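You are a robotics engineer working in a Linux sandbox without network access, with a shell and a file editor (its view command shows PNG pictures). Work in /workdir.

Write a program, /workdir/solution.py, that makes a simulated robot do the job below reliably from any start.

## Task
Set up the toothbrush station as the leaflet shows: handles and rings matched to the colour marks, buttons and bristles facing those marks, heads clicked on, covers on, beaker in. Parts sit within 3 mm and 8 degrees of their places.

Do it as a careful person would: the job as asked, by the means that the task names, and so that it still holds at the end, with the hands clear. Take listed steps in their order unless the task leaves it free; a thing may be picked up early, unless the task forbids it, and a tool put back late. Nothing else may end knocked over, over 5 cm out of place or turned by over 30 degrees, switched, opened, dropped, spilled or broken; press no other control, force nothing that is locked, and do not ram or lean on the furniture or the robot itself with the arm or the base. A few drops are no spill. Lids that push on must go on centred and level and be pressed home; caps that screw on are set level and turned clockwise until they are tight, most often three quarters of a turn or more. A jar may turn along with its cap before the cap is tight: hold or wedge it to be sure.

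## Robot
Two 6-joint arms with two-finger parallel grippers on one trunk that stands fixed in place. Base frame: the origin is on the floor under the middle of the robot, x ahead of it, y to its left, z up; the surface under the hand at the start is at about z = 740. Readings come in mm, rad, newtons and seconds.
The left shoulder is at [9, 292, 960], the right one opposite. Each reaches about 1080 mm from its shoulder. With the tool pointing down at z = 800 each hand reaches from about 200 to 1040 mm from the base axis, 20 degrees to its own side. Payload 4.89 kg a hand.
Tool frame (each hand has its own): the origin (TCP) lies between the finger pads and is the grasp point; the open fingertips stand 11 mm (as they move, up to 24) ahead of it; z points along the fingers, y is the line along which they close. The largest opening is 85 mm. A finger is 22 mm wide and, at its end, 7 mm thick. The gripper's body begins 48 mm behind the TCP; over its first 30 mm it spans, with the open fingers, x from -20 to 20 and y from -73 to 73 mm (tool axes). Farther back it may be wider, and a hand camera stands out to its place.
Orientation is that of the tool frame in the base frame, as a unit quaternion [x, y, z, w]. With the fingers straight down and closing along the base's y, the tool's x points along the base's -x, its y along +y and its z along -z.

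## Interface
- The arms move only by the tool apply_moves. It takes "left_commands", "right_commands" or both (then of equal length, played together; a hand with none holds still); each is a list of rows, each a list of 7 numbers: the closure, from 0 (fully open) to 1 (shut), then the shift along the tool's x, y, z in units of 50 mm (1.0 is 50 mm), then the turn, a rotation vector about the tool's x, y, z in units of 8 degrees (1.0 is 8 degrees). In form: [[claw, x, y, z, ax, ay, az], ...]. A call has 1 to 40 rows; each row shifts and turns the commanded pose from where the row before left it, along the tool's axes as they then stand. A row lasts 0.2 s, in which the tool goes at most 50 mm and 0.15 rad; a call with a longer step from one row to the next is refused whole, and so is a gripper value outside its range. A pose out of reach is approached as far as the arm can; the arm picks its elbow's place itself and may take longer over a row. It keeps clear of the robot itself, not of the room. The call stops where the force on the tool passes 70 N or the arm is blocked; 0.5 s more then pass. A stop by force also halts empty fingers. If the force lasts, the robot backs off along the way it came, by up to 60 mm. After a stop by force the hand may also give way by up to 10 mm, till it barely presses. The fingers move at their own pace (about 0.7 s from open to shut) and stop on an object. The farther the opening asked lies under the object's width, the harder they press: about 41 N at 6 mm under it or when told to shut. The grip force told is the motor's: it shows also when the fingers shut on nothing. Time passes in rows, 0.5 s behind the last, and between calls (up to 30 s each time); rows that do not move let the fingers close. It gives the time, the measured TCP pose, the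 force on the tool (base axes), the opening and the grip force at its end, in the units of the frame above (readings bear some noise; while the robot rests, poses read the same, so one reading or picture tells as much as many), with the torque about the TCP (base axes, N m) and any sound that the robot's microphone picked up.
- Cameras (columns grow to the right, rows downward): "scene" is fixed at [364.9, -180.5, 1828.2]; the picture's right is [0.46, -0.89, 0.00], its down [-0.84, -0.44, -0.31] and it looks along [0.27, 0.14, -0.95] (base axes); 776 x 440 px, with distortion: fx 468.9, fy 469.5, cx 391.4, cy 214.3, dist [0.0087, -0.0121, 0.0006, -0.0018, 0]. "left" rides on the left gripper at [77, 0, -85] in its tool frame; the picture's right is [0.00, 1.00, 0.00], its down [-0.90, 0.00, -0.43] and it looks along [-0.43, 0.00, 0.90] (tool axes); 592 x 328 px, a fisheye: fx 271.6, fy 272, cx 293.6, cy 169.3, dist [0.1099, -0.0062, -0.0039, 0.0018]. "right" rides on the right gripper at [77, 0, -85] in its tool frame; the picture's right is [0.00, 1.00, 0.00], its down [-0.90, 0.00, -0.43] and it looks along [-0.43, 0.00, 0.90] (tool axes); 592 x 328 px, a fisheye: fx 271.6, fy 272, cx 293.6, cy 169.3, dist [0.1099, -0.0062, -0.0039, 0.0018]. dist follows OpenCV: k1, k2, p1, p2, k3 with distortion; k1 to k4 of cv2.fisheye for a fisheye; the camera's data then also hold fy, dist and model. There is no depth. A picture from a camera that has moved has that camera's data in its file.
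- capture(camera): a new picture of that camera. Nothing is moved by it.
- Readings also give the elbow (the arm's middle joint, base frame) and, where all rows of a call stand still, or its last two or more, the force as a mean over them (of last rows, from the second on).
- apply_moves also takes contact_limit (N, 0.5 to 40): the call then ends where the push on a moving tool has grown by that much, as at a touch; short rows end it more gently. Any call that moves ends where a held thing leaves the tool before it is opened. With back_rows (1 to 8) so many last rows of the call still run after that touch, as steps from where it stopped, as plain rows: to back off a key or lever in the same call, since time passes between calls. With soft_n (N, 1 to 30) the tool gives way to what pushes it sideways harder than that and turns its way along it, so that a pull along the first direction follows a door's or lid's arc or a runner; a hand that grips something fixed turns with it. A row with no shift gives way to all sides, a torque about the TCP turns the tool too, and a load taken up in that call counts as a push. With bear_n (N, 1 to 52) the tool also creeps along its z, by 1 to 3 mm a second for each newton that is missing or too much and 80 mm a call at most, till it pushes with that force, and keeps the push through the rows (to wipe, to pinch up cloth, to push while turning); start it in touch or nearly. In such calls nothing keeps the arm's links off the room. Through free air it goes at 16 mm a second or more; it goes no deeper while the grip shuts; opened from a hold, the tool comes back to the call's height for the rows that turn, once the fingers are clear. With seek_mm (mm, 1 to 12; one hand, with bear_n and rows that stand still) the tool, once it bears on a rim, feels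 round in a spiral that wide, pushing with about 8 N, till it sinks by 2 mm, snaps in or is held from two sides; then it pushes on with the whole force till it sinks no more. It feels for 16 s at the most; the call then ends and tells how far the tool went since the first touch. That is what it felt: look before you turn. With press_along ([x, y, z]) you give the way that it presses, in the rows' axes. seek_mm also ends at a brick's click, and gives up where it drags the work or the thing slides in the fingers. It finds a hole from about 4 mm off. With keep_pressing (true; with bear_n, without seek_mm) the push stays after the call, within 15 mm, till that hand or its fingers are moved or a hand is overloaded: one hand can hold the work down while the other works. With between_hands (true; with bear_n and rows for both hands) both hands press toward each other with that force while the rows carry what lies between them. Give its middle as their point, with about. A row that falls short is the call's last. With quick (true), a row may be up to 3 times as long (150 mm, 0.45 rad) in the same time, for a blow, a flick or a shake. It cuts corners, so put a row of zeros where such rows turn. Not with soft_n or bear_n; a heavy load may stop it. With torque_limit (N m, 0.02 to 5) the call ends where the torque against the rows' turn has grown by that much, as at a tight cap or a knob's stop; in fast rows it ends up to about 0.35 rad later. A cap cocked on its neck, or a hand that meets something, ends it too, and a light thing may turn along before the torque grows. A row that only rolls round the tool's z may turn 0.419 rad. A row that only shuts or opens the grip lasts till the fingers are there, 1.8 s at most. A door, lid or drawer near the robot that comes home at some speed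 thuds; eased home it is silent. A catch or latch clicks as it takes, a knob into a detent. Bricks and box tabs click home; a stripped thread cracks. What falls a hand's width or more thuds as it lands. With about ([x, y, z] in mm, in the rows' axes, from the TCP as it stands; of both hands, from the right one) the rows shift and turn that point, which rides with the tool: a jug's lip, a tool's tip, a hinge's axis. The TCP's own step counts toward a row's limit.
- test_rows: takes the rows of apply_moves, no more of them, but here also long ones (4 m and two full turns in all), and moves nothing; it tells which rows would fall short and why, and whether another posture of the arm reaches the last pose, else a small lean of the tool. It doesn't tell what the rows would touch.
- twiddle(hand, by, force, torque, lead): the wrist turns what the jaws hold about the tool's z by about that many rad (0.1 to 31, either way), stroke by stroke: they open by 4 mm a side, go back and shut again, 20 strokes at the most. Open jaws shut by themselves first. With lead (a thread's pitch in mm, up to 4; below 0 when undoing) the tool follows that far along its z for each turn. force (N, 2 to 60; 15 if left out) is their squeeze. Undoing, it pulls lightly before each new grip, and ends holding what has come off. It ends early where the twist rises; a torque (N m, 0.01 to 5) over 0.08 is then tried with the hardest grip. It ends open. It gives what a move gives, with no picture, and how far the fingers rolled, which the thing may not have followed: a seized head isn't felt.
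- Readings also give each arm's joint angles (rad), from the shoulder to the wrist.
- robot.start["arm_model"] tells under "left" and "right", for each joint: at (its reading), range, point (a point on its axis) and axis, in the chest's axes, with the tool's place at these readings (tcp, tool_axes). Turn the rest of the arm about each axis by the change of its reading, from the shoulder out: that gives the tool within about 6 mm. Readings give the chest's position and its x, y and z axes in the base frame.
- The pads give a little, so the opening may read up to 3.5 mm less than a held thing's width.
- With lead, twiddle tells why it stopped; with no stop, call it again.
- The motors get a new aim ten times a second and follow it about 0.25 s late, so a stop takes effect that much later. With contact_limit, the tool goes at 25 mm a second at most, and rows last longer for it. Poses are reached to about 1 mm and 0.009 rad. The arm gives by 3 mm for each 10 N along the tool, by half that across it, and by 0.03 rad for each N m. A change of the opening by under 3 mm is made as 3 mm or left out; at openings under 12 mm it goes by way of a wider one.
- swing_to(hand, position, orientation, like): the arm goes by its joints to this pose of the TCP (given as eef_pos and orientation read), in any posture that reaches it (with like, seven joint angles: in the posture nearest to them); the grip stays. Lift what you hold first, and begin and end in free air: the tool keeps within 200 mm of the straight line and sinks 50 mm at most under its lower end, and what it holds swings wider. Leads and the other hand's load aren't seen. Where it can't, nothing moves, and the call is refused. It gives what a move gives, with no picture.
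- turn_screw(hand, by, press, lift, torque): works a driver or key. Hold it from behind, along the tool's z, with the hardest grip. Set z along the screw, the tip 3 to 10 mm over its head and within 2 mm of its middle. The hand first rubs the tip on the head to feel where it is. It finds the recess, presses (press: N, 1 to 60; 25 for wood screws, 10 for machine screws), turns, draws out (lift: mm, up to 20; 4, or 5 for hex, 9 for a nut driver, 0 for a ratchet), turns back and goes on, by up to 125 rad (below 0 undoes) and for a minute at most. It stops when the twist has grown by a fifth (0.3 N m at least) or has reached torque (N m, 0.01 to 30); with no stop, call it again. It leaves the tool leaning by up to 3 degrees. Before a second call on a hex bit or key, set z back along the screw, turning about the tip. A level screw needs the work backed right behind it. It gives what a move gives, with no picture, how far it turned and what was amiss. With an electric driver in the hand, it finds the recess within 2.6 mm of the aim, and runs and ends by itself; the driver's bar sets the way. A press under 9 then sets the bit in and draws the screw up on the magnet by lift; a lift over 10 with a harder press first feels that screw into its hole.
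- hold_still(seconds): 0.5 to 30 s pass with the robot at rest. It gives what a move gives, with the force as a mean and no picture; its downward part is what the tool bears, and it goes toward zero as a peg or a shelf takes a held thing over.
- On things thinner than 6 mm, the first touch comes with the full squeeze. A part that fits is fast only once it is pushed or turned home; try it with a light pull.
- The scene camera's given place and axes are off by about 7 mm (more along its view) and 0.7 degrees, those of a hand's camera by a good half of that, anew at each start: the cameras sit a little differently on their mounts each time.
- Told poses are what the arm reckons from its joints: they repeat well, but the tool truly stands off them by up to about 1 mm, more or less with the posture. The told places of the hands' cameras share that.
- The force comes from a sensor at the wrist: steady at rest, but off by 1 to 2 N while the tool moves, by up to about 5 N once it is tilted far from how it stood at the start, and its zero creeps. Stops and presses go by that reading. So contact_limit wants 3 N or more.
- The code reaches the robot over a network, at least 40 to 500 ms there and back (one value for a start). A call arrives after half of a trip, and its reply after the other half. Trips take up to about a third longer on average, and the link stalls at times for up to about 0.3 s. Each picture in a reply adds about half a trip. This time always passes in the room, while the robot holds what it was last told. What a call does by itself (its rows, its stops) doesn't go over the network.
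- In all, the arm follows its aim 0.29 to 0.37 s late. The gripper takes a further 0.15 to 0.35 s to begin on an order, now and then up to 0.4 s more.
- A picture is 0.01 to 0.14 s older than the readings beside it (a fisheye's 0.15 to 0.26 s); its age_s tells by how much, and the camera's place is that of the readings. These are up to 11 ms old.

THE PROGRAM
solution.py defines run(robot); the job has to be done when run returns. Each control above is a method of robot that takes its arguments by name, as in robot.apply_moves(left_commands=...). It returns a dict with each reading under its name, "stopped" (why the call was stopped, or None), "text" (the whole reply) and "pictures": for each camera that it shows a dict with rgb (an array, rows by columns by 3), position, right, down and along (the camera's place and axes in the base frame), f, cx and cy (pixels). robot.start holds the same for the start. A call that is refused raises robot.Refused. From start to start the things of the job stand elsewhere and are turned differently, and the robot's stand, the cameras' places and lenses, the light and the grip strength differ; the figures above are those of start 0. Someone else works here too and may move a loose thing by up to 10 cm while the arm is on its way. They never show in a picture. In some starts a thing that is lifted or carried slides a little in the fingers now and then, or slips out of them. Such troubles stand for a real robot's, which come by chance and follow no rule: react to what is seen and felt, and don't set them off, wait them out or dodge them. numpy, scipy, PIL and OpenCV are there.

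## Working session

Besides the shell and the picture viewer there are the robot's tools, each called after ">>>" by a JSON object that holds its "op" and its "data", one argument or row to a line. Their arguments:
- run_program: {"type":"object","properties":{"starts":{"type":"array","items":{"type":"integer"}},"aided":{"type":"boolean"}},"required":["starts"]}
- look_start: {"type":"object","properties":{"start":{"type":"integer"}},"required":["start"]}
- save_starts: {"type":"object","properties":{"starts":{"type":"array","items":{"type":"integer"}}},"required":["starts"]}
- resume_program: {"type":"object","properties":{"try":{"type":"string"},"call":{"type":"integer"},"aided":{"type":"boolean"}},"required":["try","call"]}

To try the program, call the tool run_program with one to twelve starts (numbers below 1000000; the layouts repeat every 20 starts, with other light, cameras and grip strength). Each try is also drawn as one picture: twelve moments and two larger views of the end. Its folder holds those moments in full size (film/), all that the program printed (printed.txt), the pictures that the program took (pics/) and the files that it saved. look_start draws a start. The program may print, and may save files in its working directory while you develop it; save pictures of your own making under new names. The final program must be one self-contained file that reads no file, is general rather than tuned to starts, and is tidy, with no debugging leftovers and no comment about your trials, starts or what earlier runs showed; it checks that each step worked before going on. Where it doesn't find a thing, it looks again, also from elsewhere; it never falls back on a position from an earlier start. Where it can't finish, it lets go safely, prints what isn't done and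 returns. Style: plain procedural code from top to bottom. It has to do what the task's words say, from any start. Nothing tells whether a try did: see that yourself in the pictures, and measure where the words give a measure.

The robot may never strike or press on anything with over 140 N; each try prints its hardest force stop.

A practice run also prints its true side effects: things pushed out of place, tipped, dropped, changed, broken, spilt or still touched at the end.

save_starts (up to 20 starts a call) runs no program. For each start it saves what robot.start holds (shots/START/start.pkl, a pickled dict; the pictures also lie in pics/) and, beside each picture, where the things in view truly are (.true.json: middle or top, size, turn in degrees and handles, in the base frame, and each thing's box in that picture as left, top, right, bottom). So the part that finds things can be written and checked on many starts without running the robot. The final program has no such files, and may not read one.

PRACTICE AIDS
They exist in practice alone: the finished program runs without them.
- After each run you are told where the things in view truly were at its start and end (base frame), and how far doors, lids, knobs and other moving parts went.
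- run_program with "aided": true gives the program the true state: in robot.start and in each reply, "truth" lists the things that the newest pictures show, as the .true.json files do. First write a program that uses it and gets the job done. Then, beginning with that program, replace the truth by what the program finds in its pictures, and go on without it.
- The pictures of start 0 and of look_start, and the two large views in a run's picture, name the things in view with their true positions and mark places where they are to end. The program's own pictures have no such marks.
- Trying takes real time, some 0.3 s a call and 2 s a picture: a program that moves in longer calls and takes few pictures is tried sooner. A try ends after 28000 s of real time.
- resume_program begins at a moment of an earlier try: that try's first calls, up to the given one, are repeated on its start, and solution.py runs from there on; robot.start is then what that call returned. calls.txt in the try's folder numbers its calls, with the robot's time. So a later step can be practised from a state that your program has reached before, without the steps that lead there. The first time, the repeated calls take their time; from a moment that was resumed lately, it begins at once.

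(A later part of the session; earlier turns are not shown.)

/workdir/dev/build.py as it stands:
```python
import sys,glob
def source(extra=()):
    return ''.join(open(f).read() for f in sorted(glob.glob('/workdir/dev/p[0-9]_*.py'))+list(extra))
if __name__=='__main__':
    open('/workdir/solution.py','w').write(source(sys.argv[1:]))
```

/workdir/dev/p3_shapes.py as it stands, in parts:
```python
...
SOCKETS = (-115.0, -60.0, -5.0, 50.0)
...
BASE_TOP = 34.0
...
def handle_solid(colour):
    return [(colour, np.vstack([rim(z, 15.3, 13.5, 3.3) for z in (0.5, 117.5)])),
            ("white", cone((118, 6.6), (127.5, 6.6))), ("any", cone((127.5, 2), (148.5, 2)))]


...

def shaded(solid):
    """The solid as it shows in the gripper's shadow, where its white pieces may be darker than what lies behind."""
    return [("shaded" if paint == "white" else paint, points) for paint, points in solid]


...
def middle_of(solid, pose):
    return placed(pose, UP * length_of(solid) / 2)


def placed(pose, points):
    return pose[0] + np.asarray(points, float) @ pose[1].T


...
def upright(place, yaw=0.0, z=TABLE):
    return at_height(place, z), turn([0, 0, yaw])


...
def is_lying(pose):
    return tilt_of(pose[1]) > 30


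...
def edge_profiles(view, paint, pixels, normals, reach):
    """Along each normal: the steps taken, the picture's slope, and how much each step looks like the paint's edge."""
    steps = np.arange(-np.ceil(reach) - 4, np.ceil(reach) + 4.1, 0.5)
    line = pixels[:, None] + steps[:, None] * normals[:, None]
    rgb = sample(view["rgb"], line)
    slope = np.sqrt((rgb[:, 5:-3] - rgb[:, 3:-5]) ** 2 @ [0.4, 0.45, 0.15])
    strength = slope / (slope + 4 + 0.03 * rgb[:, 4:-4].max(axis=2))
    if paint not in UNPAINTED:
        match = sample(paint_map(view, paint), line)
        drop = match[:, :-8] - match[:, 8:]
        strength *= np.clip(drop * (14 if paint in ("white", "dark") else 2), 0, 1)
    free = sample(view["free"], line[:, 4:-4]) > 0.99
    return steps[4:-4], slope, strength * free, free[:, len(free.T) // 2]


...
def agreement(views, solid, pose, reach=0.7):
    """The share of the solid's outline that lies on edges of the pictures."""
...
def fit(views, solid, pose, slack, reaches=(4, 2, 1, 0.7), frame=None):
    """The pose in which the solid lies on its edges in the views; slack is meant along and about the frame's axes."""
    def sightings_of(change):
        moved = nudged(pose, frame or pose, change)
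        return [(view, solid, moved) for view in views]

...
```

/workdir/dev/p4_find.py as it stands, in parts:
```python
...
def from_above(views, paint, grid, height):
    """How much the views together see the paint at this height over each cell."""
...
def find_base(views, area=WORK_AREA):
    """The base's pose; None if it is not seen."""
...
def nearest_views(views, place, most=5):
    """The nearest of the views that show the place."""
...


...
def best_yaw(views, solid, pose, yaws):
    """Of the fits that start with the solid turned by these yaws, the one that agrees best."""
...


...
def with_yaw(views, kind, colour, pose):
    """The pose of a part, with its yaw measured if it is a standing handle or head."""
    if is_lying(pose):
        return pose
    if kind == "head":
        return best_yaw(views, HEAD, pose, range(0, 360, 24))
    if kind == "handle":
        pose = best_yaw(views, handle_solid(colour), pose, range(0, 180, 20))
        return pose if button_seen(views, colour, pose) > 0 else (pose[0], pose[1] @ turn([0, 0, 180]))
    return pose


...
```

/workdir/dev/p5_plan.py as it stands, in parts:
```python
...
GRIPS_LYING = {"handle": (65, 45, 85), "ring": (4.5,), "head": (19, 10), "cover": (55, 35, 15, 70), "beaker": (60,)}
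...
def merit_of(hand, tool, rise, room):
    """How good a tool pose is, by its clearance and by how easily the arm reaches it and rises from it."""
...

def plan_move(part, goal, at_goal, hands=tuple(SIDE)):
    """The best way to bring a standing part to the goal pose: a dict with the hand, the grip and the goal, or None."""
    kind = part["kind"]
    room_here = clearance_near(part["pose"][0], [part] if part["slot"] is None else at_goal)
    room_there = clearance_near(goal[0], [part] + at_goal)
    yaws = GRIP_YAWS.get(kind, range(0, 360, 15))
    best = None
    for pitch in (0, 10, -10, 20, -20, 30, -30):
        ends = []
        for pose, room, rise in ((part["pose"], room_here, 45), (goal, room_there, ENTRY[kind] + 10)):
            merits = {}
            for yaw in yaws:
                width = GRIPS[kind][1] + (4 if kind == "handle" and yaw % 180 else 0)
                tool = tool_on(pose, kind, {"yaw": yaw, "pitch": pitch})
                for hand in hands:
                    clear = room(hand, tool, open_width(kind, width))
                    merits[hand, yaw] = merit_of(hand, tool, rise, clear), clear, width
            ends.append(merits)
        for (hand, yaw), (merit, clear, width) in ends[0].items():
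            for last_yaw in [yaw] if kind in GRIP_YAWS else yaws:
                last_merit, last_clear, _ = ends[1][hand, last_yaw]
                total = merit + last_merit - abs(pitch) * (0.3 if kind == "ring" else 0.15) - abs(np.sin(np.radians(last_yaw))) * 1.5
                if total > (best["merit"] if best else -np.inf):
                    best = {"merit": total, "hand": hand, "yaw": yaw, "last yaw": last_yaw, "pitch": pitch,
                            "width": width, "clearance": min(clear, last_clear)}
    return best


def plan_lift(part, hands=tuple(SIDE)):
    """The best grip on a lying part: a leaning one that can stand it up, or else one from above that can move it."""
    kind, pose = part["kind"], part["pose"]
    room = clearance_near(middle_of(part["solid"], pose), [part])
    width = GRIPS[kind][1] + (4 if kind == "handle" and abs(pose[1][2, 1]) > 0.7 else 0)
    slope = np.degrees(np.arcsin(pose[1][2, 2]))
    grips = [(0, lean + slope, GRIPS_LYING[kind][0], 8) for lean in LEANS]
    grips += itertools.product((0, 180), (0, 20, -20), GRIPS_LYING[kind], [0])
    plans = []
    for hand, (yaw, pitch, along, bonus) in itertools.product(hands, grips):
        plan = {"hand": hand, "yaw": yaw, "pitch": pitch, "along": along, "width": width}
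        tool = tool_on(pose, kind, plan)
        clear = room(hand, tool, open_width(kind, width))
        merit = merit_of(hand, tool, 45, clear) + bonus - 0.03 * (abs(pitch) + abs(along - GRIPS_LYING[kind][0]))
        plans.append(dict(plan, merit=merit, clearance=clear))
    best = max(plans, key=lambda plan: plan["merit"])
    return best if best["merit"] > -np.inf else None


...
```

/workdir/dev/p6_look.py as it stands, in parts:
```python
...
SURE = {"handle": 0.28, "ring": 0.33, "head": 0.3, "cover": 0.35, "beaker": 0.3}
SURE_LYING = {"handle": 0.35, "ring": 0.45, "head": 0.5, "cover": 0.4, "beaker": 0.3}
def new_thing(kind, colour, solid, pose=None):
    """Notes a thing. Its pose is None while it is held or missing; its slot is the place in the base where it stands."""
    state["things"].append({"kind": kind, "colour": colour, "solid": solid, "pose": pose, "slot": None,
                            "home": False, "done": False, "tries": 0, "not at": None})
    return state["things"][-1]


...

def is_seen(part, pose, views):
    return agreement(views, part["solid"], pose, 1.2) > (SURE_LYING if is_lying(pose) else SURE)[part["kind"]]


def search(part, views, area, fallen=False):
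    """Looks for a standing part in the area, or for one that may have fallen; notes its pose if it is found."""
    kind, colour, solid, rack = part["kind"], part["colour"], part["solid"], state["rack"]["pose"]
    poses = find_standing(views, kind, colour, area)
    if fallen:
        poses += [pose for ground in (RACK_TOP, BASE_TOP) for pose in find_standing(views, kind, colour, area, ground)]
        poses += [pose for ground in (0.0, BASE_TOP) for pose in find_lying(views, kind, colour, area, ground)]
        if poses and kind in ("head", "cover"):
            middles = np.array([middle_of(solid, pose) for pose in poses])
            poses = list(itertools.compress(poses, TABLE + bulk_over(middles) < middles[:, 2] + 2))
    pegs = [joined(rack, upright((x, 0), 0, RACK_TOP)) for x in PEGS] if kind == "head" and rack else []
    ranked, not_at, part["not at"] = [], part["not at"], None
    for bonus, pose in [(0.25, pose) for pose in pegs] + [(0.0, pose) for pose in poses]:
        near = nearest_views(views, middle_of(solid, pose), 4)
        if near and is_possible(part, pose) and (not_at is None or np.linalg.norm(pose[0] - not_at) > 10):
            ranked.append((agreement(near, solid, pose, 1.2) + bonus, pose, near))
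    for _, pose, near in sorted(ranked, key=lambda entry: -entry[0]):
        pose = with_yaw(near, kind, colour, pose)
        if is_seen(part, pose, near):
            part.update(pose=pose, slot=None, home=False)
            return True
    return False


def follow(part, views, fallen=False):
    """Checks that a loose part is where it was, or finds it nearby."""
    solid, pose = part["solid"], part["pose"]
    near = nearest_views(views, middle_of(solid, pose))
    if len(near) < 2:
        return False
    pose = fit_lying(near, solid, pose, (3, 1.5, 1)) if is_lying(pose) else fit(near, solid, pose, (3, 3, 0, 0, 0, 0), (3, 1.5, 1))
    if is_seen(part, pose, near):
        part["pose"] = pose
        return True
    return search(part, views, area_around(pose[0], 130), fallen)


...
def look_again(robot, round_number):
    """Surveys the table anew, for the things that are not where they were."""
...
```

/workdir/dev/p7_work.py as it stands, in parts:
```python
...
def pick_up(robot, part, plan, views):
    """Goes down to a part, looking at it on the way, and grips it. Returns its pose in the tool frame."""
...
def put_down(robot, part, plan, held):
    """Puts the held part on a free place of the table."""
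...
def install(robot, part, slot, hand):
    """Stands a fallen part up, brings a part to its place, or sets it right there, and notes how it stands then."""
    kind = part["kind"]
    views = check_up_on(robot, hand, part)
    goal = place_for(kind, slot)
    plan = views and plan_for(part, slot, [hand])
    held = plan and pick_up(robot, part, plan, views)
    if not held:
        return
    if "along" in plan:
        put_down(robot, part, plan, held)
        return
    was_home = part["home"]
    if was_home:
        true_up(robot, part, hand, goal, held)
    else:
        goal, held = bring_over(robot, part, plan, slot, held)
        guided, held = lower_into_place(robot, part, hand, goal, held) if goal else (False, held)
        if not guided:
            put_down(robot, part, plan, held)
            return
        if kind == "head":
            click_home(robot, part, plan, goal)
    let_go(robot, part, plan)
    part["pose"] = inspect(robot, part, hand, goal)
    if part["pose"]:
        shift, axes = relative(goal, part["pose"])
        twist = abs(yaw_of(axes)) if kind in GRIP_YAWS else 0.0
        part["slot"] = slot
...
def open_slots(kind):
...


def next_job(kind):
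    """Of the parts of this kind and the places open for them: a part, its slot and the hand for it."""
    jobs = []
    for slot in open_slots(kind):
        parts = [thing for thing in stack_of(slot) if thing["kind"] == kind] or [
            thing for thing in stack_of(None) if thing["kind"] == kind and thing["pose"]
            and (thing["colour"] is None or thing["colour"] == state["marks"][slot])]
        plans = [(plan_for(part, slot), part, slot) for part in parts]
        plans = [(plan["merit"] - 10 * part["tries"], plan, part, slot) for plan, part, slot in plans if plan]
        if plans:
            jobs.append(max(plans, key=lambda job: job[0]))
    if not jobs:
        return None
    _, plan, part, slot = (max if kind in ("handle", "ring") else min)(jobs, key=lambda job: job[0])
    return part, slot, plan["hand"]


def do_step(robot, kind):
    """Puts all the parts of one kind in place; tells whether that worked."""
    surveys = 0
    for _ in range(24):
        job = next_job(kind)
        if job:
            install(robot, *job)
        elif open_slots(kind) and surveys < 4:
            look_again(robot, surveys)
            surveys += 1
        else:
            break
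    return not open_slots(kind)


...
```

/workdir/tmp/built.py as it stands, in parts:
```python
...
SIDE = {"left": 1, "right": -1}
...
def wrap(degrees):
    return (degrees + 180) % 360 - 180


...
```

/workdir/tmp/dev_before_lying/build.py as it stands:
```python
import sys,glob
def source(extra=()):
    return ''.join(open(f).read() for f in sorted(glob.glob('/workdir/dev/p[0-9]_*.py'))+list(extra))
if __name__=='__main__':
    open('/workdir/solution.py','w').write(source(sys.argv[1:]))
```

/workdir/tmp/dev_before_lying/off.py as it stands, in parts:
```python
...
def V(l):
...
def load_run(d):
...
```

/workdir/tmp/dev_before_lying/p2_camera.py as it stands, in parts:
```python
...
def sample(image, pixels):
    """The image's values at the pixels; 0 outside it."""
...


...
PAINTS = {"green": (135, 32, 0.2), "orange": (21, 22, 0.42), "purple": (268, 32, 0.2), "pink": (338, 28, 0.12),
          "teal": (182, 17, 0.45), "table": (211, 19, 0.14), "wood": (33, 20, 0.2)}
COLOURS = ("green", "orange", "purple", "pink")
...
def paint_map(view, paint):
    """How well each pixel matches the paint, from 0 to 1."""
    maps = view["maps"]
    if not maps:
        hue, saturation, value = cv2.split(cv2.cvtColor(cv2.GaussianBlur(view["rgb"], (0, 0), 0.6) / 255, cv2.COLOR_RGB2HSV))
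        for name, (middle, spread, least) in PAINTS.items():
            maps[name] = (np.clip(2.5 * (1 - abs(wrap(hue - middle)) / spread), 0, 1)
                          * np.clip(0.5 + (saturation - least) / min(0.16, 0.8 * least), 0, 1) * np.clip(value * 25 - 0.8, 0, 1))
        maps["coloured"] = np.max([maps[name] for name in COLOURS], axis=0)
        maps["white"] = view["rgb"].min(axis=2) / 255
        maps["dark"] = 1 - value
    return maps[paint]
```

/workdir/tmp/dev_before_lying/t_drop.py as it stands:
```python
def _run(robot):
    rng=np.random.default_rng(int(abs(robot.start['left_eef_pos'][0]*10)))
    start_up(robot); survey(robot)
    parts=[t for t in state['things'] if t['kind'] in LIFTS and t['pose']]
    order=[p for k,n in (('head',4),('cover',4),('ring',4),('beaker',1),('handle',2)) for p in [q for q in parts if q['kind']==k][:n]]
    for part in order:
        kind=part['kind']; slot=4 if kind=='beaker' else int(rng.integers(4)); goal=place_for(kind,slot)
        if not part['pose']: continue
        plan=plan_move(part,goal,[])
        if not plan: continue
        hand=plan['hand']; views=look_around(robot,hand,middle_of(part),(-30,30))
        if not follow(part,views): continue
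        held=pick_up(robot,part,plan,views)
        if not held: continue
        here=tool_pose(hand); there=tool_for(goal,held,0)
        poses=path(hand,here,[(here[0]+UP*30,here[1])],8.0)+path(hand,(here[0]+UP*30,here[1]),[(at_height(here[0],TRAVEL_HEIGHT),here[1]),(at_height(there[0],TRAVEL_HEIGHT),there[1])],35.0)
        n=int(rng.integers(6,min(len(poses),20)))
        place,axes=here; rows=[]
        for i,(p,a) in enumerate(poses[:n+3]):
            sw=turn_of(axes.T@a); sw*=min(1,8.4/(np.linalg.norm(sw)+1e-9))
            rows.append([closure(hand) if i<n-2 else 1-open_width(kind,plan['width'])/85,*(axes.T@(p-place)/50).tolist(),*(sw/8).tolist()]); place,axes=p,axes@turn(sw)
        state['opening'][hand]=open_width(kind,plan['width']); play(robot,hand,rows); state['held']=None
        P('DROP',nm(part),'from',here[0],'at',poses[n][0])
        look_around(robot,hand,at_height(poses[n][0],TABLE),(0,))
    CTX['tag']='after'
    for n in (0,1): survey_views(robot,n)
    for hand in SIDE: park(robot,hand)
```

View /workdir/tmp/m.png

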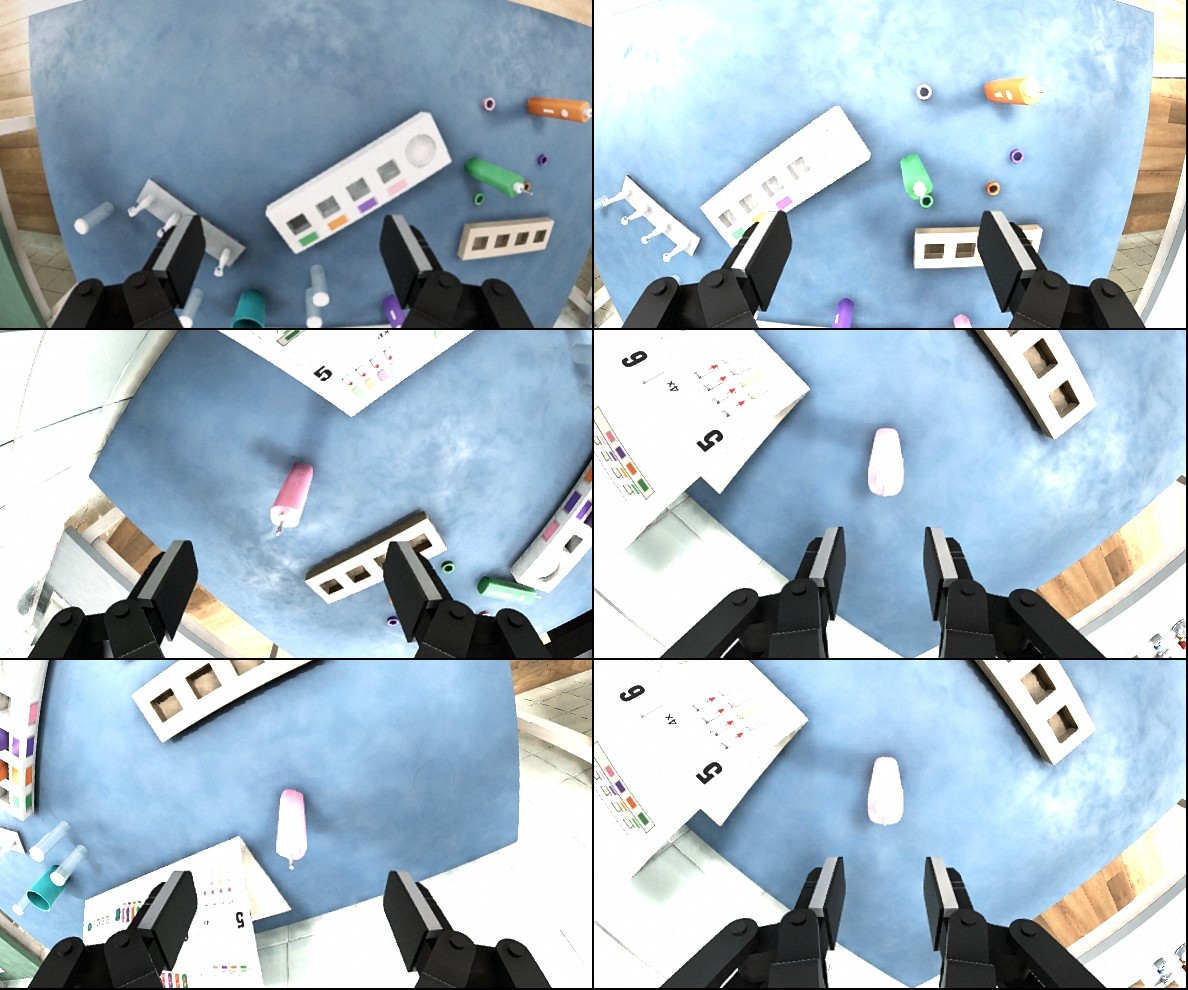

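```bash
cd /workdir && cp -r dev tmp/dev_before_burnt && python3 - <<'E'
import re
def sub(f,a,b):
    s=open(f).read(); assert s.count(a)==1,(f,a,s.count(a)); open(f,'w').write(s.replace(a,b))
sub('dev/p2_camera.py','''        for name, (middle, spread, least) in PAINTS.items():
''','''        maps["burnt"] = np.clip((view["rgb"][..., 0] - 240) / 12, 0, 1)
        hue = wrap(hue) * (1 - 0.55 * maps["burnt"])  # Overexposure turns orange into yellow and pink into magenta.
        for name, (middle, spread, least) in PAINTS.items():
''')
sub('dev/p3_shapes.py','''def shaded(solid):
    """The solid as it shows in the gripper's shadow, where its white pieces may be darker than what lies behind."""
    return [("shaded" if paint == "white" else paint, points) for paint, points in solid]
''','''def in_any_light(solid):
    """The solid as it may show from close by: white in the gripper's shadow, light colours burnt out."""
    looks = {"white": "shaded", "pink": "pink or burnt", "orange": "orange or burnt"}
    return [(looks.get(paint, paint), points) for paint, points in solid]
''')
sub('dev/p3_shapes.py','''        match = sample(paint_map(view, paint), line)
        drop = match[:, :-8] - match[:, 8:]
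''','''        match = np.array([sample(paint_map(view, name), line) for name in paint.split(" or ")])
        drop = (match[..., :-8] - match[..., 8:]).max(axis=0)
''')
for f in ('dev/p4_find.py','dev/p7_work.py','dev/dbg1.py'):
    s=open(f).read(); open(f,'w').write(re.sub(r'\bshaded\(','in_any_light(',s))
sub('dev/p4_find.py','best_yaw(views, handle_solid(colour), pose','best_yaw(views, in_any_light(handle_solid(colour)), pose')
sub('dev/p6_look.py','''def is_seen(part, pose, views):
    return agreement(views, part["solid"], pose, 1.2) > (SURE_LYING if is_lying(pose) else SURE)[part["kind"]]
''','''def is_seen(views, kind, solid, pose):
    return agreement(views, solid, pose, 1.2) > (SURE_LYING if is_lying(pose) else SURE)[kind]
''')
sub('dev/p6_look.py','''        if is_seen(part, pose, near):
            part.update(''','''        if is_seen(near, kind, solid, pose):
            part.update(''')
sub('dev/p6_look.py','''    solid, pose = part["solid"], part["pose"]
    near = nearest_views(views, middle_of(solid, pose))
''','''    solid, pose = in_any_light(part["solid"]) if part["colour"] else part["solid"], part["pose"]
    near = nearest_views(views, middle_of(solid, pose))
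''')
sub('dev/p6_look.py','''    if is_seen(part, pose, near):
        part["pose"] = pose''','''    if is_seen(near, part["kind"], solid, pose):
        part["pose"] = pose''')
sub('dev/p6_look.py','"tries": 0, "not at": None}','"tries": 0, "failures": [], "not at": None}')
sub('dev/p5_plan.py','''def plan_move(''','''def doubt_about(part, hand, yaw):
    """How much speaks against a hand and a grip's yaw, because they have just failed on this part."""
    return sum(2 + 4 * (abs(wrap(yaw - plan["yaw"])) < 40) for plan in part["failures"][-2:] if plan["hand"] == hand)


def plan_move(''')
sub('dev/p5_plan.py','''        for (hand, yaw), (merit, clear, width) in ends[0].items():
''','''        for (hand, yaw), (merit, clear, width) in ends[0].items():
            merit -= doubt_about(part, hand, yaw)
''')
sub('dev/p5_plan.py','''        merit = merit_of(hand, tool, 45, clear) + bonus - 0.03 * (abs(pitch) + abs(along - GRIPS_LYING[kind][0]))
        plans.append(dict(plan, merit=merit, clearance=clear))
''','''        merit = merit_of(hand, tool, 45, clear) + bonus - 0.03 * (abs(pitch) + abs(along - GRIPS_LYING[kind][0]))
        plans.append(dict(plan, merit=merit - doubt_about(part, hand, yaw), clearance=clear))
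''')
sub('dev/p7_work.py','''    held = plan and pick_up(robot, part, plan, views)
    if not held:
        return
''','''    if not plan:
        return
    held = pick_up(robot, part, plan, views)
    if not held:
        part["failures"].append(plan)
        return
''')
sub('dev/p7_work.py','''        if not guided:
            put_down(''','''        if not guided:
            part["failures"].append(plan)
            put_down(''')
sub('dev/p7_work.py','''def next_job(kind):''','''def next_job(kind, most_tries):''')
sub('dev/p7_work.py','''for part in parts]
''','''for part in parts if part["tries"] < most_tries]
''')
sub('dev/p7_work.py','''    surveys = 0
    for _ in range(24):
        job = next_job(kind)
        if job:
            install(robot, *job)
        elif open_slots(kind) and surveys < 4:
            look_again(robot, surveys)
            surveys += 1
        else:
            break
    return not open_slots(kind)
''','''    for round_number in range(5):
        if round_number:
            look_again(robot, round_number - 1)
        while job := next_job(kind, 3 * round_number + 4):
            install(robot, *job)
        if not open_slots(kind):
            return True
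    return False
''')
E
python3 --version; cat > tmp/g2.py <<'E'
exec(open('/workdir/dev/off.py').read())
L=load_run('025_start1008')
S=handle_solid('pink')
for i in (26,69,74,81,156,len(L)-1,len(L)-2,len(L)-3,len(L)-4):
    l=L[i]; t=[t for t in l['truth'] if 'pink' in t['name'] and 'handle' in t['name']]
    if not t: continue
    t=t[0]; p=upright(t['centre'],t['yaw']); v=V(l)
    q=fit([v],in_any_light(S),p,(2,2,0,0,0,0),(2,1,.7))
    print(i,l['tag'],'%.2f %.2f'%(agreement([v],S,p,1.0),agreement([v],in_any_light(S),q,1.0)),q[0]-p[0])
vs=[V(l) for l in L[:12]]
p=find_base(vs)
spots = placed(p, [[(x + dx, -31, 0) for dx in range(-12, 13, 3)] for x in SOCKETS])[..., :2]
for h in SIDE: print(h,np.array([from_above([v for v in vs if v['hand']==h], colour, spots, BASE_TOP).mean(axis=1) for colour in COLOURS]))
E
python3 tmp/g2.py; (python3 tmp/e5.py 0 > tmp/e5_0.txt 2>&1 &); (python3 tmp/e5.py 1 > tmp/e5_1.txt 2>&1 &); sleep 1
```

```text
Python 3.13.15
26 pick_up 0.13 0.56 [-0.73 -0.13  0.  ]
69 pick_up 0.21 0.59 [-0.54 -0.23  0.  ]
74 pick_up 0.19 0.58 [-0.49 -0.42  0.  ]
81 pick_up 0.05 0.54 [-0.67 -0.44  0.  ]
156 pick_up 0.05 0.54 [-0.54 -0.23  0.  ]
172 pick_up 0.06 0.54 [-0.48 -0.49  0.  ]
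171 check_up_on 0.31 0.58 [-0.83 -0.12  0.  ]
170 check_up_on 0.37 0.58 [-0.04 -1.12  0.  ]
169 check_up_on 0.21 0.58 [-0.5  -0.74  0.  ]
left [[0.84 0.   0.   0.  ]
 [0.   0.27 0.   0.  ]
 [0.   0.   0.44 0.  ]
 [0.   0.   0.22 0.  ]]
right [[0.82 0.   0.   0.  ]
 [0.   0.79 0.   0.  ]
 [0.   0.   0.84 0.  ]
 [0.   0.   0.   0.9 ]]
```

```bash
cd /workdir && pkill -f tmp/e5.py; python3 - <<'E'
def sub(f,a,b):
    s=open(f).read(); assert s.count(a)==1,(f,a,s.count(a)); open(f,'w').write(s.replace(a,b))
sub('dev/p2_camera.py','''        hue = wrap(hue) * (1 - 0.55 * maps["burnt"])  # Overexposure turns orange into yellow and pink into magenta.
''','''        hue *= 1 - 0.55 * maps["burnt"] * (hue < 70)  # Overexposure turns orange into yellow.
''')
E
python3 tmp/g2.py | tail -12; (python3 tmp/e5.py 0 > tmp/e5_0.txt 2>&1 &); timeout 560 python3 tmp/e5.py 1 > tmp/e5_1.txt 2>&1; sleep 5; cat tmp/e5_0.txt tmp/e5_1.txt | sed 's/\[[0-9. ]*\]//; s/  */ /g' | cut -c1-150
```

```text
172 pick_up 0.05 0.54 [-0.48 -0.49  0.  ]
171 check_up_on 0.30 0.58 [-0.83 -0.12  0.  ]
170 check_up_on 0.34 0.58 [-0.04 -1.12  0.  ]
169 check_up_on 0.17 0.58 [-0.5  -0.74  0.  ]
left [[0.84 0.   0.   0.  ]
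 [0.   0.27 0.   0.  ]
 [0.   0.   0.58 0.  ]
 [0.   0.   0.   0.  ]]
right [[0.82 0.   0.   0.  ]
 [0.   0.79 0.   0.  ]
 [0.   0.   0.84 0.  ]
 [0.   0.   0.   0.9 ]]
018_start0 err [-8.84 -1.63] 1 [0.73 0.16 0.21 0.17] dm 0.0 []
018_start2 err [-2.67 -1.57] -1 [0.75 0.14 0.53 0.16] dm 0.0 []
018_start4 err [0.71 0.44] 0 [0.7 0.14 0.13 0.14] dm 0.0 []
019_start10 err [0.94 4.64] -0 [0.76 0.18 0.25 0.12] dm 0.0 []
019_start12 err [-0.25 -1.35] -0 [0.7 0.15 0.15 0.13] dm 0.0 []
019_start6 err [-1.34 3.87] -0 [0.76 0.16 0.12 0.17] dm 0.0 []
019_start8 err [-6.75 -5.08] -1 [0.72 0.12 0.15 0.11] dm 0.0 []
022_start14 err [-3.08 -1.63] 0 [0.74 0.18 0.19 0.15] dm 0.0 []
022_start16 err [ 0.19 -1.51] -0 [0.76 0.16 0.14 0.46] dm 0.0 []
022_start18 err [-1.82 0.5 ] 0 [0.78 0.32 0.16 0.17] dm 0.0 [('ring', 'purple', None)]
022_start26 err [-2.89 -0.66] -3 [0.76 0.17 0.19 0.13] dm 0.0 []
023_start40 err [-0.92 -5.74] 0 [0.79 0.16 0.32 0.14] dm 0.0 []
023_start42 err [-1.45 -3.35] -1 [0.76 0.16 0.14 0.11] dm 17.0 []
018_start1 err [-1.22 -2.36] -0 [0.76 0.15 0.33 0.15] dm 0.0 []
018_start3 err [ 4.24 -0.71] 1 [0.75 0.13 0.19 0.15] dm 0.0 []
018_start5 err [-3.47 -5.07] -0 [0.74 0.14 0.15 0.14] dm 0.0 []
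019_start11 err [ 0.57 -2.01] -0 [0.74 0.16 0.15 0.13] dm 0.0 []
019_start13 err [-0.13 -1.4 ] 0 [0.73 0.09 0.15 0.5 ] dm 0.0 []
019_start7 err [ 0.18 -2.46] 0 [0.74 0.14 0.14 0.15] dm 0.0 []
019_start9 err [-1.19 -1.02] -0 [0.74 0.5 0.15 0.19] dm 0.0 []
022_start15 err [-4.39 -1.04] -0 [0.74 0.1 0.17 0.18] dm 0.0 []
022_start17 err [-1.1 -4.57] 1 [0.77 0.55 0.17 0.5 ] dm 0.0 []
022_start19 err [ 1.76 -0.51] -0 [0.72 0.16 0.14 0.18] dm 0.0 []
022_start33 err [-0.76 -1.82] -0 [0.74 0.5 0.16 0.09] dm 0.0 []
023_start41 err [-2. 0.18] 0 [0.74 0.14 0.14 0.16] dm 0.0 []
023_start43 err [-2.26 -1.6 ] -0 [0.78 0.14 0.16 0.16] dm 0.0 []
```

```bash
cd /workdir && grep -n "burnt" dev/p*.py | cut -c1-170; grep -n "look_again\|^survey" -A1 runs/022_start18/out.txt | cut -c1-420 | head -12
```

```text
dev/p2_camera.py:83:        maps["burnt"] = np.clip((view["rgb"][..., 0] - 240) / 12, 0, 1)
dev/p2_camera.py:84:        hue *= 1 - 0.55 * maps["burnt"] * (hue < 70)  # Overexposure turns orange into yellow.
dev/p3_shapes.py:62:    """The solid as it may show from close by: white in the gripper's shadow, light colours burnt out."""
dev/p3_shapes.py:63:    looks = {"white": "shaded", "pink": "pink or burnt", "orange": "orange or burnt"}
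1:survey True mount {'left': array([-1.5,  2.2, -6.9,  0.5, -0.2,  0.2]), 'right': array([-0.3, -1.8,  5.9, -0.3,  0.2,  0.2])}
2-   base err[-0.5 -0.8  0. ] yaw-0; rack ; handle green err[-1.  -0.   0.5] yaw-3; handle orange err[-0.2  0.9  0.5] yaw+5; handle purple err[-0.9 -0.3  0.5] yaw-1; handle pink err[-0.8  0.6  0.5] yaw-1; ring green err[-1.   0.2  0.5]; ring orange err[-1.3  0.   0.5]; ring purple None; ring pink err[-0.4 -0.2  0.5]; head ; head ; head err[-1.1  0.   0. ] yaw-3; head err[-0.4 -0.2  0. ] yaw+3; cover err[-0.3 -0.4  0.
--
53:== look_again #145 call 326 missing []
54-== install ring purple slot 2 call 326 t 589.40 [429.4 452.5 740. ] left
--
126:== look_again #300 call 695 missing ['cover']
127:== look_again #312 call 721 missing []
128-== install cover slot 1 call 721 t 1298.40 [838. 381. 740.] left
--
131:== look_again #327 call 753 missing ['cover']
132:== look_again #339 call 779 missing []
```

```bash
cd /workdir && python3 dev/build.py dev/dbg1.py && python3 -c "import ast;ast.parse(open('solution.py').read())" && wc -l solution.py
```

```text
1589 solution.py
```

>>> {"op": "run_program", "data": {
  "starts": [1008,49,50,51,52,53,54,55],
  "aided": false
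}}

```text
start 1008: the program ran to its end; ended at 1344 s after 699 calls; force stops 0; side effects: none; picture: runs/026_start1008/film.png
truly, at the start (base frame, mm): charging base middle [557.0, -14.0, 757.0], turned 123.0 degrees; green brush handle middle [529.0, 199.0, 814.0], turned 122.0 degrees; green ring middle [592.0, 227.0, 744.0], turned -22.0 degrees; clear brush cover middle [788.0, -84.0, 782.0], turned -27.0 degrees; orange brush handle middle [413.0, 327.0, 814.0], turned 26.0 degrees; orange ring middle [572.0, 339.0, 744.0], turned -88.0 degrees; clear brush cover middle [733.0, -76.0, 782.0], turned 83.0 degrees; purple brush handle middle [819.0, 79.0, 814.0], turned -46.0 degrees; purple ring middle [516.0, 376.0, 744.0], turned -64.0 degrees; clear brush cover middle [799.0, -316.0, 782.0], turned -107.0 degrees; pink brush handle middle [870.0, 318.0, 814.0], turned -134.0 degrees; pink ring middle [418.0, 217.0, 744.0], turned 1.0 degrees; clear brush cover middle [613.0, -476.0, 782.0], turned 75.0 degrees; teal rinse beaker middle [804.0, -201.0, 781.0], turned -19.0 degrees; brush head middle [688.0, -240.0, 783.0], turned -103.0 degrees; brush head middle [654.0, -283.0, 783.0], turned -168.0 degrees
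truly, at the end (base frame, mm): charging base middle [557.0, -14.0, 757.0], turned 123.0 degrees; green brush handle middle [619.0, -111.0, 828.0], turned 125.0 degrees; green ring middle [619.0, -111.0, 876.0], turned -76.0 degrees; clear brush cover middle [619.0, -111.0, 914.0], turned 95.0 degrees; orange brush handle middle [590.0, -65.0, 828.0], turned 123.0 degrees; orange ring middle [590.0, -65.0, 876.0], turned -147.0 degrees; clear brush cover middle [590.0, -65.0, 914.0], turned 161.0 degrees; purple brush handle middle [560.0, -18.0, 828.0], turned 122.0 degrees; purple ring middle [560.0, -18.0, 876.0], turned -124.0 degrees; clear brush cover middle [530.0, 28.0, 914.0], turned 16.0 degrees; pink brush handle middle [530.0, 28.0, 828.0], turned 122.0 degrees; pink ring middle [530.0, 28.0, 876.0], turned -56.0 degrees; clear brush cover middle [560.0, -18.0, 914.0], turned 93.0 degrees; teal rinse beaker middle [497.0, 79.0, 803.0], turned -78.0 degrees; brush head middle [620.0, -110.0, 916.0], turned 123.0 degrees; brush head middle [590.0, -64.0, 916.0], turned 122.0 degrees

start 49: the program ran to its end; ended at 1667 s after 756 calls; force stops 0; side effects: none; picture: runs/026_start49/film.png
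truly, at the start (base frame, mm): charging base middle [466.0, 30.0, 757.0], turned -93.0 degrees; green brush handle middle [739.0, 81.0, 814.0], turned 61.0 degrees; green ring middle [823.0, 461.0, 744.0], turned 179.0 degrees; clear brush cover middle [469.0, -181.0, 782.0], turned 126.0 degrees; orange brush handle middle [646.0, 220.0, 814.0], turned 162.0 degrees; orange ring middle [581.0, 224.0, 744.0], turned 38.0 degrees; clear brush cover middle [688.0, -81.0, 782.0], turned 120.0 degrees; purple brush handle middle [834.0, 96.0, 814.0], turned 122.0 degrees; purple ring middle [519.0, 374.0, 744.0], turned -109.0 degrees; clear brush cover middle [800.0, -128.0, 782.0], turned -138.0 degrees; pink brush handle middle [624.0, 111.0, 814.0], turned 62.0 degrees; pink ring middle [531.0, 240.0, 744.0], turned -75.0 degrees; clear brush cover middle [400.0, -250.0, 782.0], turned -126.0 degrees; teal rinse beaker middle [788.0, -369.0, 781.0], turned 157.0 degrees; brush head middle [622.0, -31.0, 783.0], turned -75.0 degrees; brush head middle [612.0, -85.0, 783.0], turned -140.0 degrees
truly, at the end (base frame, mm): charging base middle [466.0, 30.0, 757.0], turned -93.0 degrees; green brush handle middle [472.0, 144.0, 828.0], turned -85.0 degrees; green ring middle [473.0, 144.0, 876.0], turned 100.0 degrees; clear brush cover middle [464.0, -21.0, 914.0], turned 33.0 degrees; orange brush handle middle [470.0, 90.0, 828.0], turned -92.0 degrees; orange ring middle [470.0, 90.0, 876.0], turned -70.0 degrees; clear brush cover middle [473.0, 144.0, 914.0], turned 27.0 degrees; purple brush handle middle [467.0, 35.0, 828.0], turned -92.0 degrees; purple ring middle [467.0, 35.0, 876.0], turned 156.0 degrees; clear brush cover middle [470.0, 90.0, 914.0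], turned 129.0 degrees; pink brush handle middle [464.0, -20.0, 828.0], turned -93.0 degrees; pink ring middle [464.0, -21.0, 876.0], turned -155.0 degrees; clear brush cover middle [467.0, 35.0, 914.0], turned 141.0 degrees; teal rinse beaker middle [460.0, -81.0, 803.0], turned -117.0 degrees; brush head middle [472.0, 144.0, 916.0], turned -98.0 degrees; brush head middle [463.0, -20.0, 916.0], turned -91.0 degrees

start 50: the program ran to its end; ended at 1387 s after 711 calls; force stops 0; side effects: none; picture: runs/026_start50/film.png
truly, at the start (base frame, mm): charging base middle [513.0, -67.0, 757.0], turned 165.0 degrees; green brush handle middle [739.0, 468.0, 814.0], turned -98.0 degrees; green ring middle [519.0, 466.0, 744.0], turned 118.0 degrees; clear brush cover middle [715.0, -206.0, 782.0], turned -2.0 degrees; orange brush handle middle [847.0, 362.0, 814.0], turned -137.0 degrees; orange ring middle [720.0, -70.0, 744.0], turned 12.0 degrees; clear brush cover middle [765.0, -139.0, 782.0], turned 31.0 degrees; purple brush handle middle [710.0, -12.0, 814.0], turned -153.0 degrees; purple ring middle [581.0, 230.0, 744.0], turned 36.0 degrees; clear brush cover middle [749.0, -385.0, 782.0], turned -137.0 degrees; pink brush handle middle [775.0, 302.0, 814.0], turned -128.0 degrees; pink ring middle [430.0, 377.0, 744.0], turned 124.0 degrees; clear brush cover middle [559.0, -226.0, 782.0], turned 134.0 degrees; teal rinse beaker middle [604.0, 90.0, 781.0], turned 167.0 degrees; brush head middle [637.0, -226.0, 783.0], turned -64.0 degrees; brush head middle [638.0, -280.0, 783.0], turned -129.0 degrees
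truly, at the end (base frame, mm): charging base middle [513.0, -67.0, 757.0], turned 165.0 degrees; green brush handle middle [625.0, -97.0, 828.0], turned 165.0 degrees; green ring middle [625.0, -97.0, 876.0], turned 97.0 degrees; clear brush cover middle [518.0, -68.0, 914.0], turned -17.0 degrees; orange brush handle middle [571.0, -82.0, 828.0], turned 164.0 degrees; orange ring middle [572.0, -82.0, 876.0], turned 41.0 degrees; clear brush cover middle [625.0, -97.0, 914.0], turned 16.0 degrees; purple brush handle middle [518.0, -68.0, 828.0], turned 164.0 degrees; purple ring middle [518.0, -68.0, 876.0], turned 20.0 degrees; clear brush cover middle [572.0, -82.0, 914.0], turned -152.0 degrees; pink brush handle middle [465.0, -54.0, 828.0], turned 164.0 degrees; pink ring middle [465.0, -54.0, 876.0], turned 108.0 degrees; clear brush cover middle [466.0, -54.0, 914.0], turned -61.0 degrees; teal rinse beaker middle [406.0, -38.0, 803.0], turned 152.0 degrees; brush head middle [572.0, -81.0, 916.0], turned 165.0 degrees; brush head middle [465.0, -53.0, 916.0], turned 166.0 degrees

start 51: the program ran to its end; ended at 1919 s after 992 calls; force stops 0; side effects: none; picture: runs/026_start51/film.png
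truly, at the start (base frame, mm): charging base middle [747.0, 171.0, 757.0], turned 8.0 degrees; green brush handle middle [654.0, 531.0, 814.0], turned 90.0 degrees; green ring middle [543.0, 473.0, 744.0], turned 161.0 degrees; clear brush cover middle [775.0, 65.0, 782.0], turned 94.0 degrees; orange brush handle middle [814.0, 469.0, 814.0], turned -168.0 degrees; orange ring middle [543.0, 250.0, 744.0], turned 109.0 degrees; clear brush cover middle [885.0, -125.0, 782.0], turned -162.0 degrees; purple brush handle middle [732.0, 7.0, 814.0], turned 31.0 degrees; purple ring middle [916.0, 324.0, 744.0], turned -173.0 degrees; clear brush cover middle [766.0, -155.0, 782.0], turned 56.0 degrees; pink brush handle middle [519.0, 414.0, 814.0], turned -125.0 degrees; pink ring middle [647.0, 13.0, 744.0], turned -175.0 degrees; clear brush cover middle [685.0, -137.0, 782.0], turned 91.0 degrees; teal rinse beaker middle [572.0, 9.0, 781.0], turned -36.0 degrees; brush head middle [645.0, -192.0, 783.0], turned -69.0 degrees; brush head middle [642.0, -246.0, 783.0], turned -134.0 degrees
truly, at the end (base frame, mm): charging base middle [747.0, 171.0, 757.0], turned 8.0 degrees; green brush handle middle [633.0, 155.0, 828.0], turned 8.0 degrees; green ring middle [633.0, 154.0, 876.0], turned 165.0 degrees; clear brush cover middle [633.0, 154.0, 914.0], turned 102.0 degrees; orange brush handle middle [688.0, 163.0, 828.0], turned 7.0 degrees; orange ring middle [688.0, 162.0, 876.0], turned 121.0 degrees; clear brush cover middle [797.0, 177.0, 914.0], turned -123.0 degrees; purple brush handle middle [742.0, 170.0, 828.0], turned 13.0 degrees; purple ring middle [743.0, 170.0, 876.0], turned -156.0 degrees; clear brush cover middle [743.0, 170.0, 914.0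], turned 109.0 degrees; pink brush handle middle [797.0, 177.0, 828.0], turned 10.0 degrees; pink ring middle [797.0, 177.0, 876.0], turned -15.0 degrees; clear brush cover middle [688.0, 162.0, 914.0], turned 86.0 degrees; teal rinse beaker middle [855.0, 186.0, 803.0], turned 178.0 degrees; brush head middle [688.0, 162.0, 916.0], turned 5.0 degrees; brush head middle [742.0, 169.0, 916.0], turned 8.0 degrees

start 52: the program ran to its end; ended at 1520 s after 700 calls; force stops 0; side effects: none; picture: runs/026_start52/film.png
truly, at the start (base frame, mm): charging base middle [573.0, -36.0, 757.0], turned -91.0 degrees; green brush handle middle [762.0, 19.0, 814.0], turned 171.0 degrees; green ring middle [501.0, 180.0, 744.0], turned 2.0 degrees; clear brush cover middle [366.0, -87.0, 782.0], turned 152.0 degrees; orange brush handle middle [549.0, 266.0, 814.0], turned -168.0 degrees; orange ring middle [594.0, 462.0, 744.0], turned 2.0 degrees; clear brush cover middle [540.0, -230.0, 782.0], turned 155.0 degrees; purple brush handle middle [442.0, 404.0, 814.0], turned 41.0 degrees; purple ring middle [746.0, 122.0, 744.0], turned -170.0 degrees; clear brush cover middle [483.0, -105.0, 782.0], turned 65.0 degrees; pink brush handle middle [436.0, 156.0, 814.0], turned 178.0 degrees; pink ring middle [667.0, 56.0, 744.0], turned -49.0 degrees; clear brush cover middle [698.0, -148.0, 782.0], turned -167.0 degrees; teal rinse beaker middle [762.0, -296.0, 781.0], turned 30.0 degrees; brush head middle [528.0, -299.0, 783.0], turned -50.0 degrees; brush head middle [542.0, -351.0, 783.0], turned -115.0 degrees
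truly, at the end (base frame, mm): charging base middle [573.0, -36.0, 757.0], turned -91.0 degrees; green brush handle middle [574.0, 79.0, 828.0], turned -90.0 degrees; green ring middle [574.0, 79.0, 876.0], turned -89.0 degrees; clear brush cover middle [574.0, 79.0, 914.0], turned 62.0 degrees; orange brush handle middle [573.0, 24.0, 828.0], turned -90.0 degrees; orange ring middle [574.0, 24.0, 876.0], turned -89.0 degrees; clear brush cover middle [574.0, 24.0, 914.0], turned 65.0 degrees; purple brush handle middle [573.0, -31.0, 828.0], turned -92.0 degrees; purple ring middle [573.0, -31.0, 876.0], turned 98.0 degrees; clear brush cover middle [573.0, -86.0, 914.0], turned -26.0 degrees; pink brush handle middle [572.0, -87.0, 828.0], turned -91.0 degrees; pink ring middle [573.0, -86.0, 876.0], turned 68.0 degrees; clear brush cover middle [573.0, -31.0, 914.0], turned 103.0 degrees; teal rinse beaker middle [571.0, -147.0, 803.0], turned 119.0 degrees; brush head middle [574.0, 79.0, 916.0], turned -90.0 degrees; brush head middle [573.0, 24.0, 916.0], turned -91.0 degrees

start 53: the program ran to its end; ended at 1467 s after 710 calls; force stops 0; side effects: none; picture: runs/026_start53/film.png
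truly, at the start (base frame, mm): charging base middle [688.0, -39.0, 757.0], turned -90.0 degrees; green brush handle middle [713.0, 339.0, 814.0], turned 18.0 degrees; green ring middle [553.0, 56.0, 744.0], turned -27.0 degrees; clear brush cover middle [781.0, -73.0, 782.0], turned -160.0 degrees; orange brush handle middle [498.0, 176.0, 814.0], turned -161.0 degrees; orange ring middle [844.0, 94.0, 744.0], turned 37.0 degrees; clear brush cover middle [908.0, -331.0, 782.0], turned 152.0 degrees; purple brush handle middle [781.0, 18.0, 814.0], turned 63.0 degrees; purple ring middle [837.0, 8.0, 744.0], turned 8.0 degrees; clear brush cover middle [923.0, -382.0, 782.0], turned -116.0 degrees; pink brush handle middle [484.0, -36.0, 814.0], turned -58.0 degrees; pink ring middle [770.0, -155.0, 744.0], turned -104.0 degrees; clear brush cover middle [694.0, -239.0, 782.0], turned 164.0 degrees; teal rinse beaker middle [828.0, -261.0, 781.0], turned -3.0 degrees; brush head middle [551.0, -121.0, 783.0], turned -65.0 degrees; brush head middle [551.0, -175.0, 783.0], turned -130.0 degrees
truly, at the end (base frame, mm): charging base middle [688.0, -39.0, 757.0], turned -90.0 degrees; green brush handle middle [688.0, 76.0, 828.0], turned -91.0 degrees; green ring middle [688.0, 76.0, 876.0], turned -113.0 degrees; clear brush cover middle [688.0, 20.0, 914.0], turned 65.0 degrees; orange brush handle middle [688.0, 21.0, 828.0], turned -90.0 degrees; orange ring middle [688.0, 20.0, 876.0], turned -56.0 degrees; clear brush cover middle [688.0, -34.0, 914.0], turned -28.0 degrees; purple brush handle middle [688.0, -34.0, 828.0], turned -91.0 degrees; purple ring middle [688.0, -34.0, 876.0], turned 44.0 degrees; clear brush cover middle [688.0, -90.0, 914.0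], turned 155.0 degrees; pink brush handle middle [688.0, -89.0, 828.0], turned -90.0 degrees; pink ring middle [688.0, -90.0, 876.0], turned 165.0 degrees; clear brush cover middle [688.0, 76.0, 914.0], turned 75.0 degrees; teal rinse beaker middle [689.0, -150.0, 803.0], turned 88.0 degrees; brush head middle [687.0, 76.0, 916.0], turned -90.0 degrees; brush head middle [688.0, -34.0, 916.0], turned -90.0 degrees

start 54: the program ran to its end; ended at 1403 s after 701 calls; force stops 0; side effects: none; picture: runs/026_start54/film.png
truly, at the start (base frame, mm): charging base middle [574.0, 48.0, 757.0], turned -160.0 degrees; green brush handle middle [807.0, 267.0, 814.0], turned 116.0 degrees; green ring middle [399.0, 224.0, 744.0], turned -148.0 degrees; clear brush cover middle [563.0, -198.0, 782.0], turned -137.0 degrees; orange brush handle middle [439.0, 289.0, 814.0], turned 175.0 degrees; orange ring middle [600.0, 347.0, 744.0], turned -73.0 degrees; clear brush cover middle [536.0, -324.0, 782.0], turned -74.0 degrees; purple brush handle middle [549.0, 423.0, 814.0], turned -39.0 degrees; purple ring middle [633.0, 517.0, 744.0], turned 164.0 degrees; clear brush cover middle [768.0, -87.0, 782.0], turned -133.0 degrees; pink brush handle middle [792.0, 368.0, 814.0], turned -31.0 degrees; pink ring middle [517.0, 194.0, 744.0], turned 42.0 degrees; clear brush cover middle [857.0, -162.0, 782.0], turned -84.0 degrees; teal rinse beaker middle [670.0, -119.0, 781.0], turned 17.0 degrees; brush head middle [671.0, -210.0, 783.0], turned -66.0 degrees; brush head middle [670.0, -264.0, 783.0], turned -131.0 degrees
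truly, at the end (base frame, mm): charging base middle [574.0, 48.0, 757.0], turned -160.0 degrees; green brush handle middle [682.0, 88.0, 828.0], turned -159.0 degrees; green ring middle [682.0, 88.0, 876.0], turned -125.0 degrees; clear brush cover middle [580.0, 50.0, 914.0], turned -116.0 degrees; orange brush handle middle [630.0, 69.0, 828.0], turned -160.0 degrees; orange ring middle [630.0, 69.0, 876.0], turned 127.0 degrees; clear brush cover middle [630.0, 69.0, 914.0], turned -54.0 degrees; purple brush handle middle [579.0, 50.0, 828.0], turned -158.0 degrees; purple ring middle [580.0, 50.0, 876.0], turned 3.0 degrees; clear brush cover middle [682.0, 88.0, 914.0], turned -113.0 degrees; pink brush handle middle [528.0, 31.0, 828.0], turned -160.0 degrees; pink ring middle [528.0, 30.0, 876.0], turned -123.0 degrees; clear brush cover middle [528.0, 30.0, 914.0], turned -63.0 degrees; teal rinse beaker middle [471.0, 9.0, 803.0], turned 37.0 degrees; brush head middle [579.0, 51.0, 916.0], turned -159.0 degrees; brush head middle [630.0, 70.0, 916.0], turned -159.0 degrees

start 55: the program ran to its end; ended at 1469 s after 764 calls; force stops 0; side effects: none; picture: runs/026_start55/film.png
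truly, at the start (base frame, mm): charging base middle [611.0, -60.0, 757.0], turned -176.0 degrees; green brush handle middle [789.0, 46.0, 814.0], turned -23.0 degrees; green ring middle [367.0, 181.0, 744.0], turned 53.0 degrees; clear brush cover middle [772.0, -463.0, 782.0], turned 65.0 degrees; orange brush handle middle [646.0, 122.0, 814.0], turned -31.0 degrees; orange ring middle [626.0, 53.0, 744.0], turned -15.0 degrees; clear brush cover middle [774.0, -296.0, 782.0], turned 163.0 degrees; purple brush handle middle [472.0, 193.0, 814.0], turned 4.0 degrees; purple ring middle [793.0, 283.0, 744.0], turned 138.0 degrees; clear brush cover middle [565.0, -155.0, 782.0], turned -129.0 degrees; pink brush handle middle [773.0, 152.0, 814.0], turned 65.0 degrees; pink ring middle [715.0, 73.0, 744.0], turned -30.0 degrees; clear brush cover middle [690.0, -498.0, 782.0], turned -112.0 degrees; teal rinse beaker middle [743.0, -188.0, 781.0], turned 112.0 degrees; brush head middle [561.0, -223.0, 783.0], turned -58.0 degrees; brush head middle [567.0, -277.0, 783.0], turned -123.0 degrees
truly, at the end (base frame, mm): charging base middle [611.0, -60.0, 757.0], turned -176.0 degrees; green brush handle middle [726.0, -53.0, 828.0], turned -178.0 degrees; green ring middle [725.0, -53.0, 876.0], turned 58.0 degrees; clear brush cover middle [670.0, -56.0, 914.0], turned 69.0 degrees; orange brush handle middle [671.0, -56.0, 828.0], turned -174.0 degrees; orange ring middle [670.0, -56.0, 876.0], turned -11.0 degrees; clear brush cover middle [725.0, -53.0, 914.0], turned 166.0 degrees; purple brush handle middle [616.0, -59.0, 828.0], turned -178.0 degrees; purple ring middle [615.0, -59.0, 876.0], turned 139.0 degrees; clear brush cover middle [615.0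, -59.0, 914.0], turned -126.0 degrees; pink brush handle middle [561.0, -63.0, 828.0], turned -172.0 degrees; pink ring middle [561.0, -63.0, 876.0], turned -27.0 degrees; clear brush cover middle [561.0, -63.0, 914.0], turned 80.0 degrees; teal rinse beaker middle [500.0, -68.0, 803.0], turned 116.0 degrees; brush head middle [726.0, -52.0, 916.0], turned -178.0 degrees; brush head middle [670.0, -55.0, 916.0], turned -177.0 degrees
```

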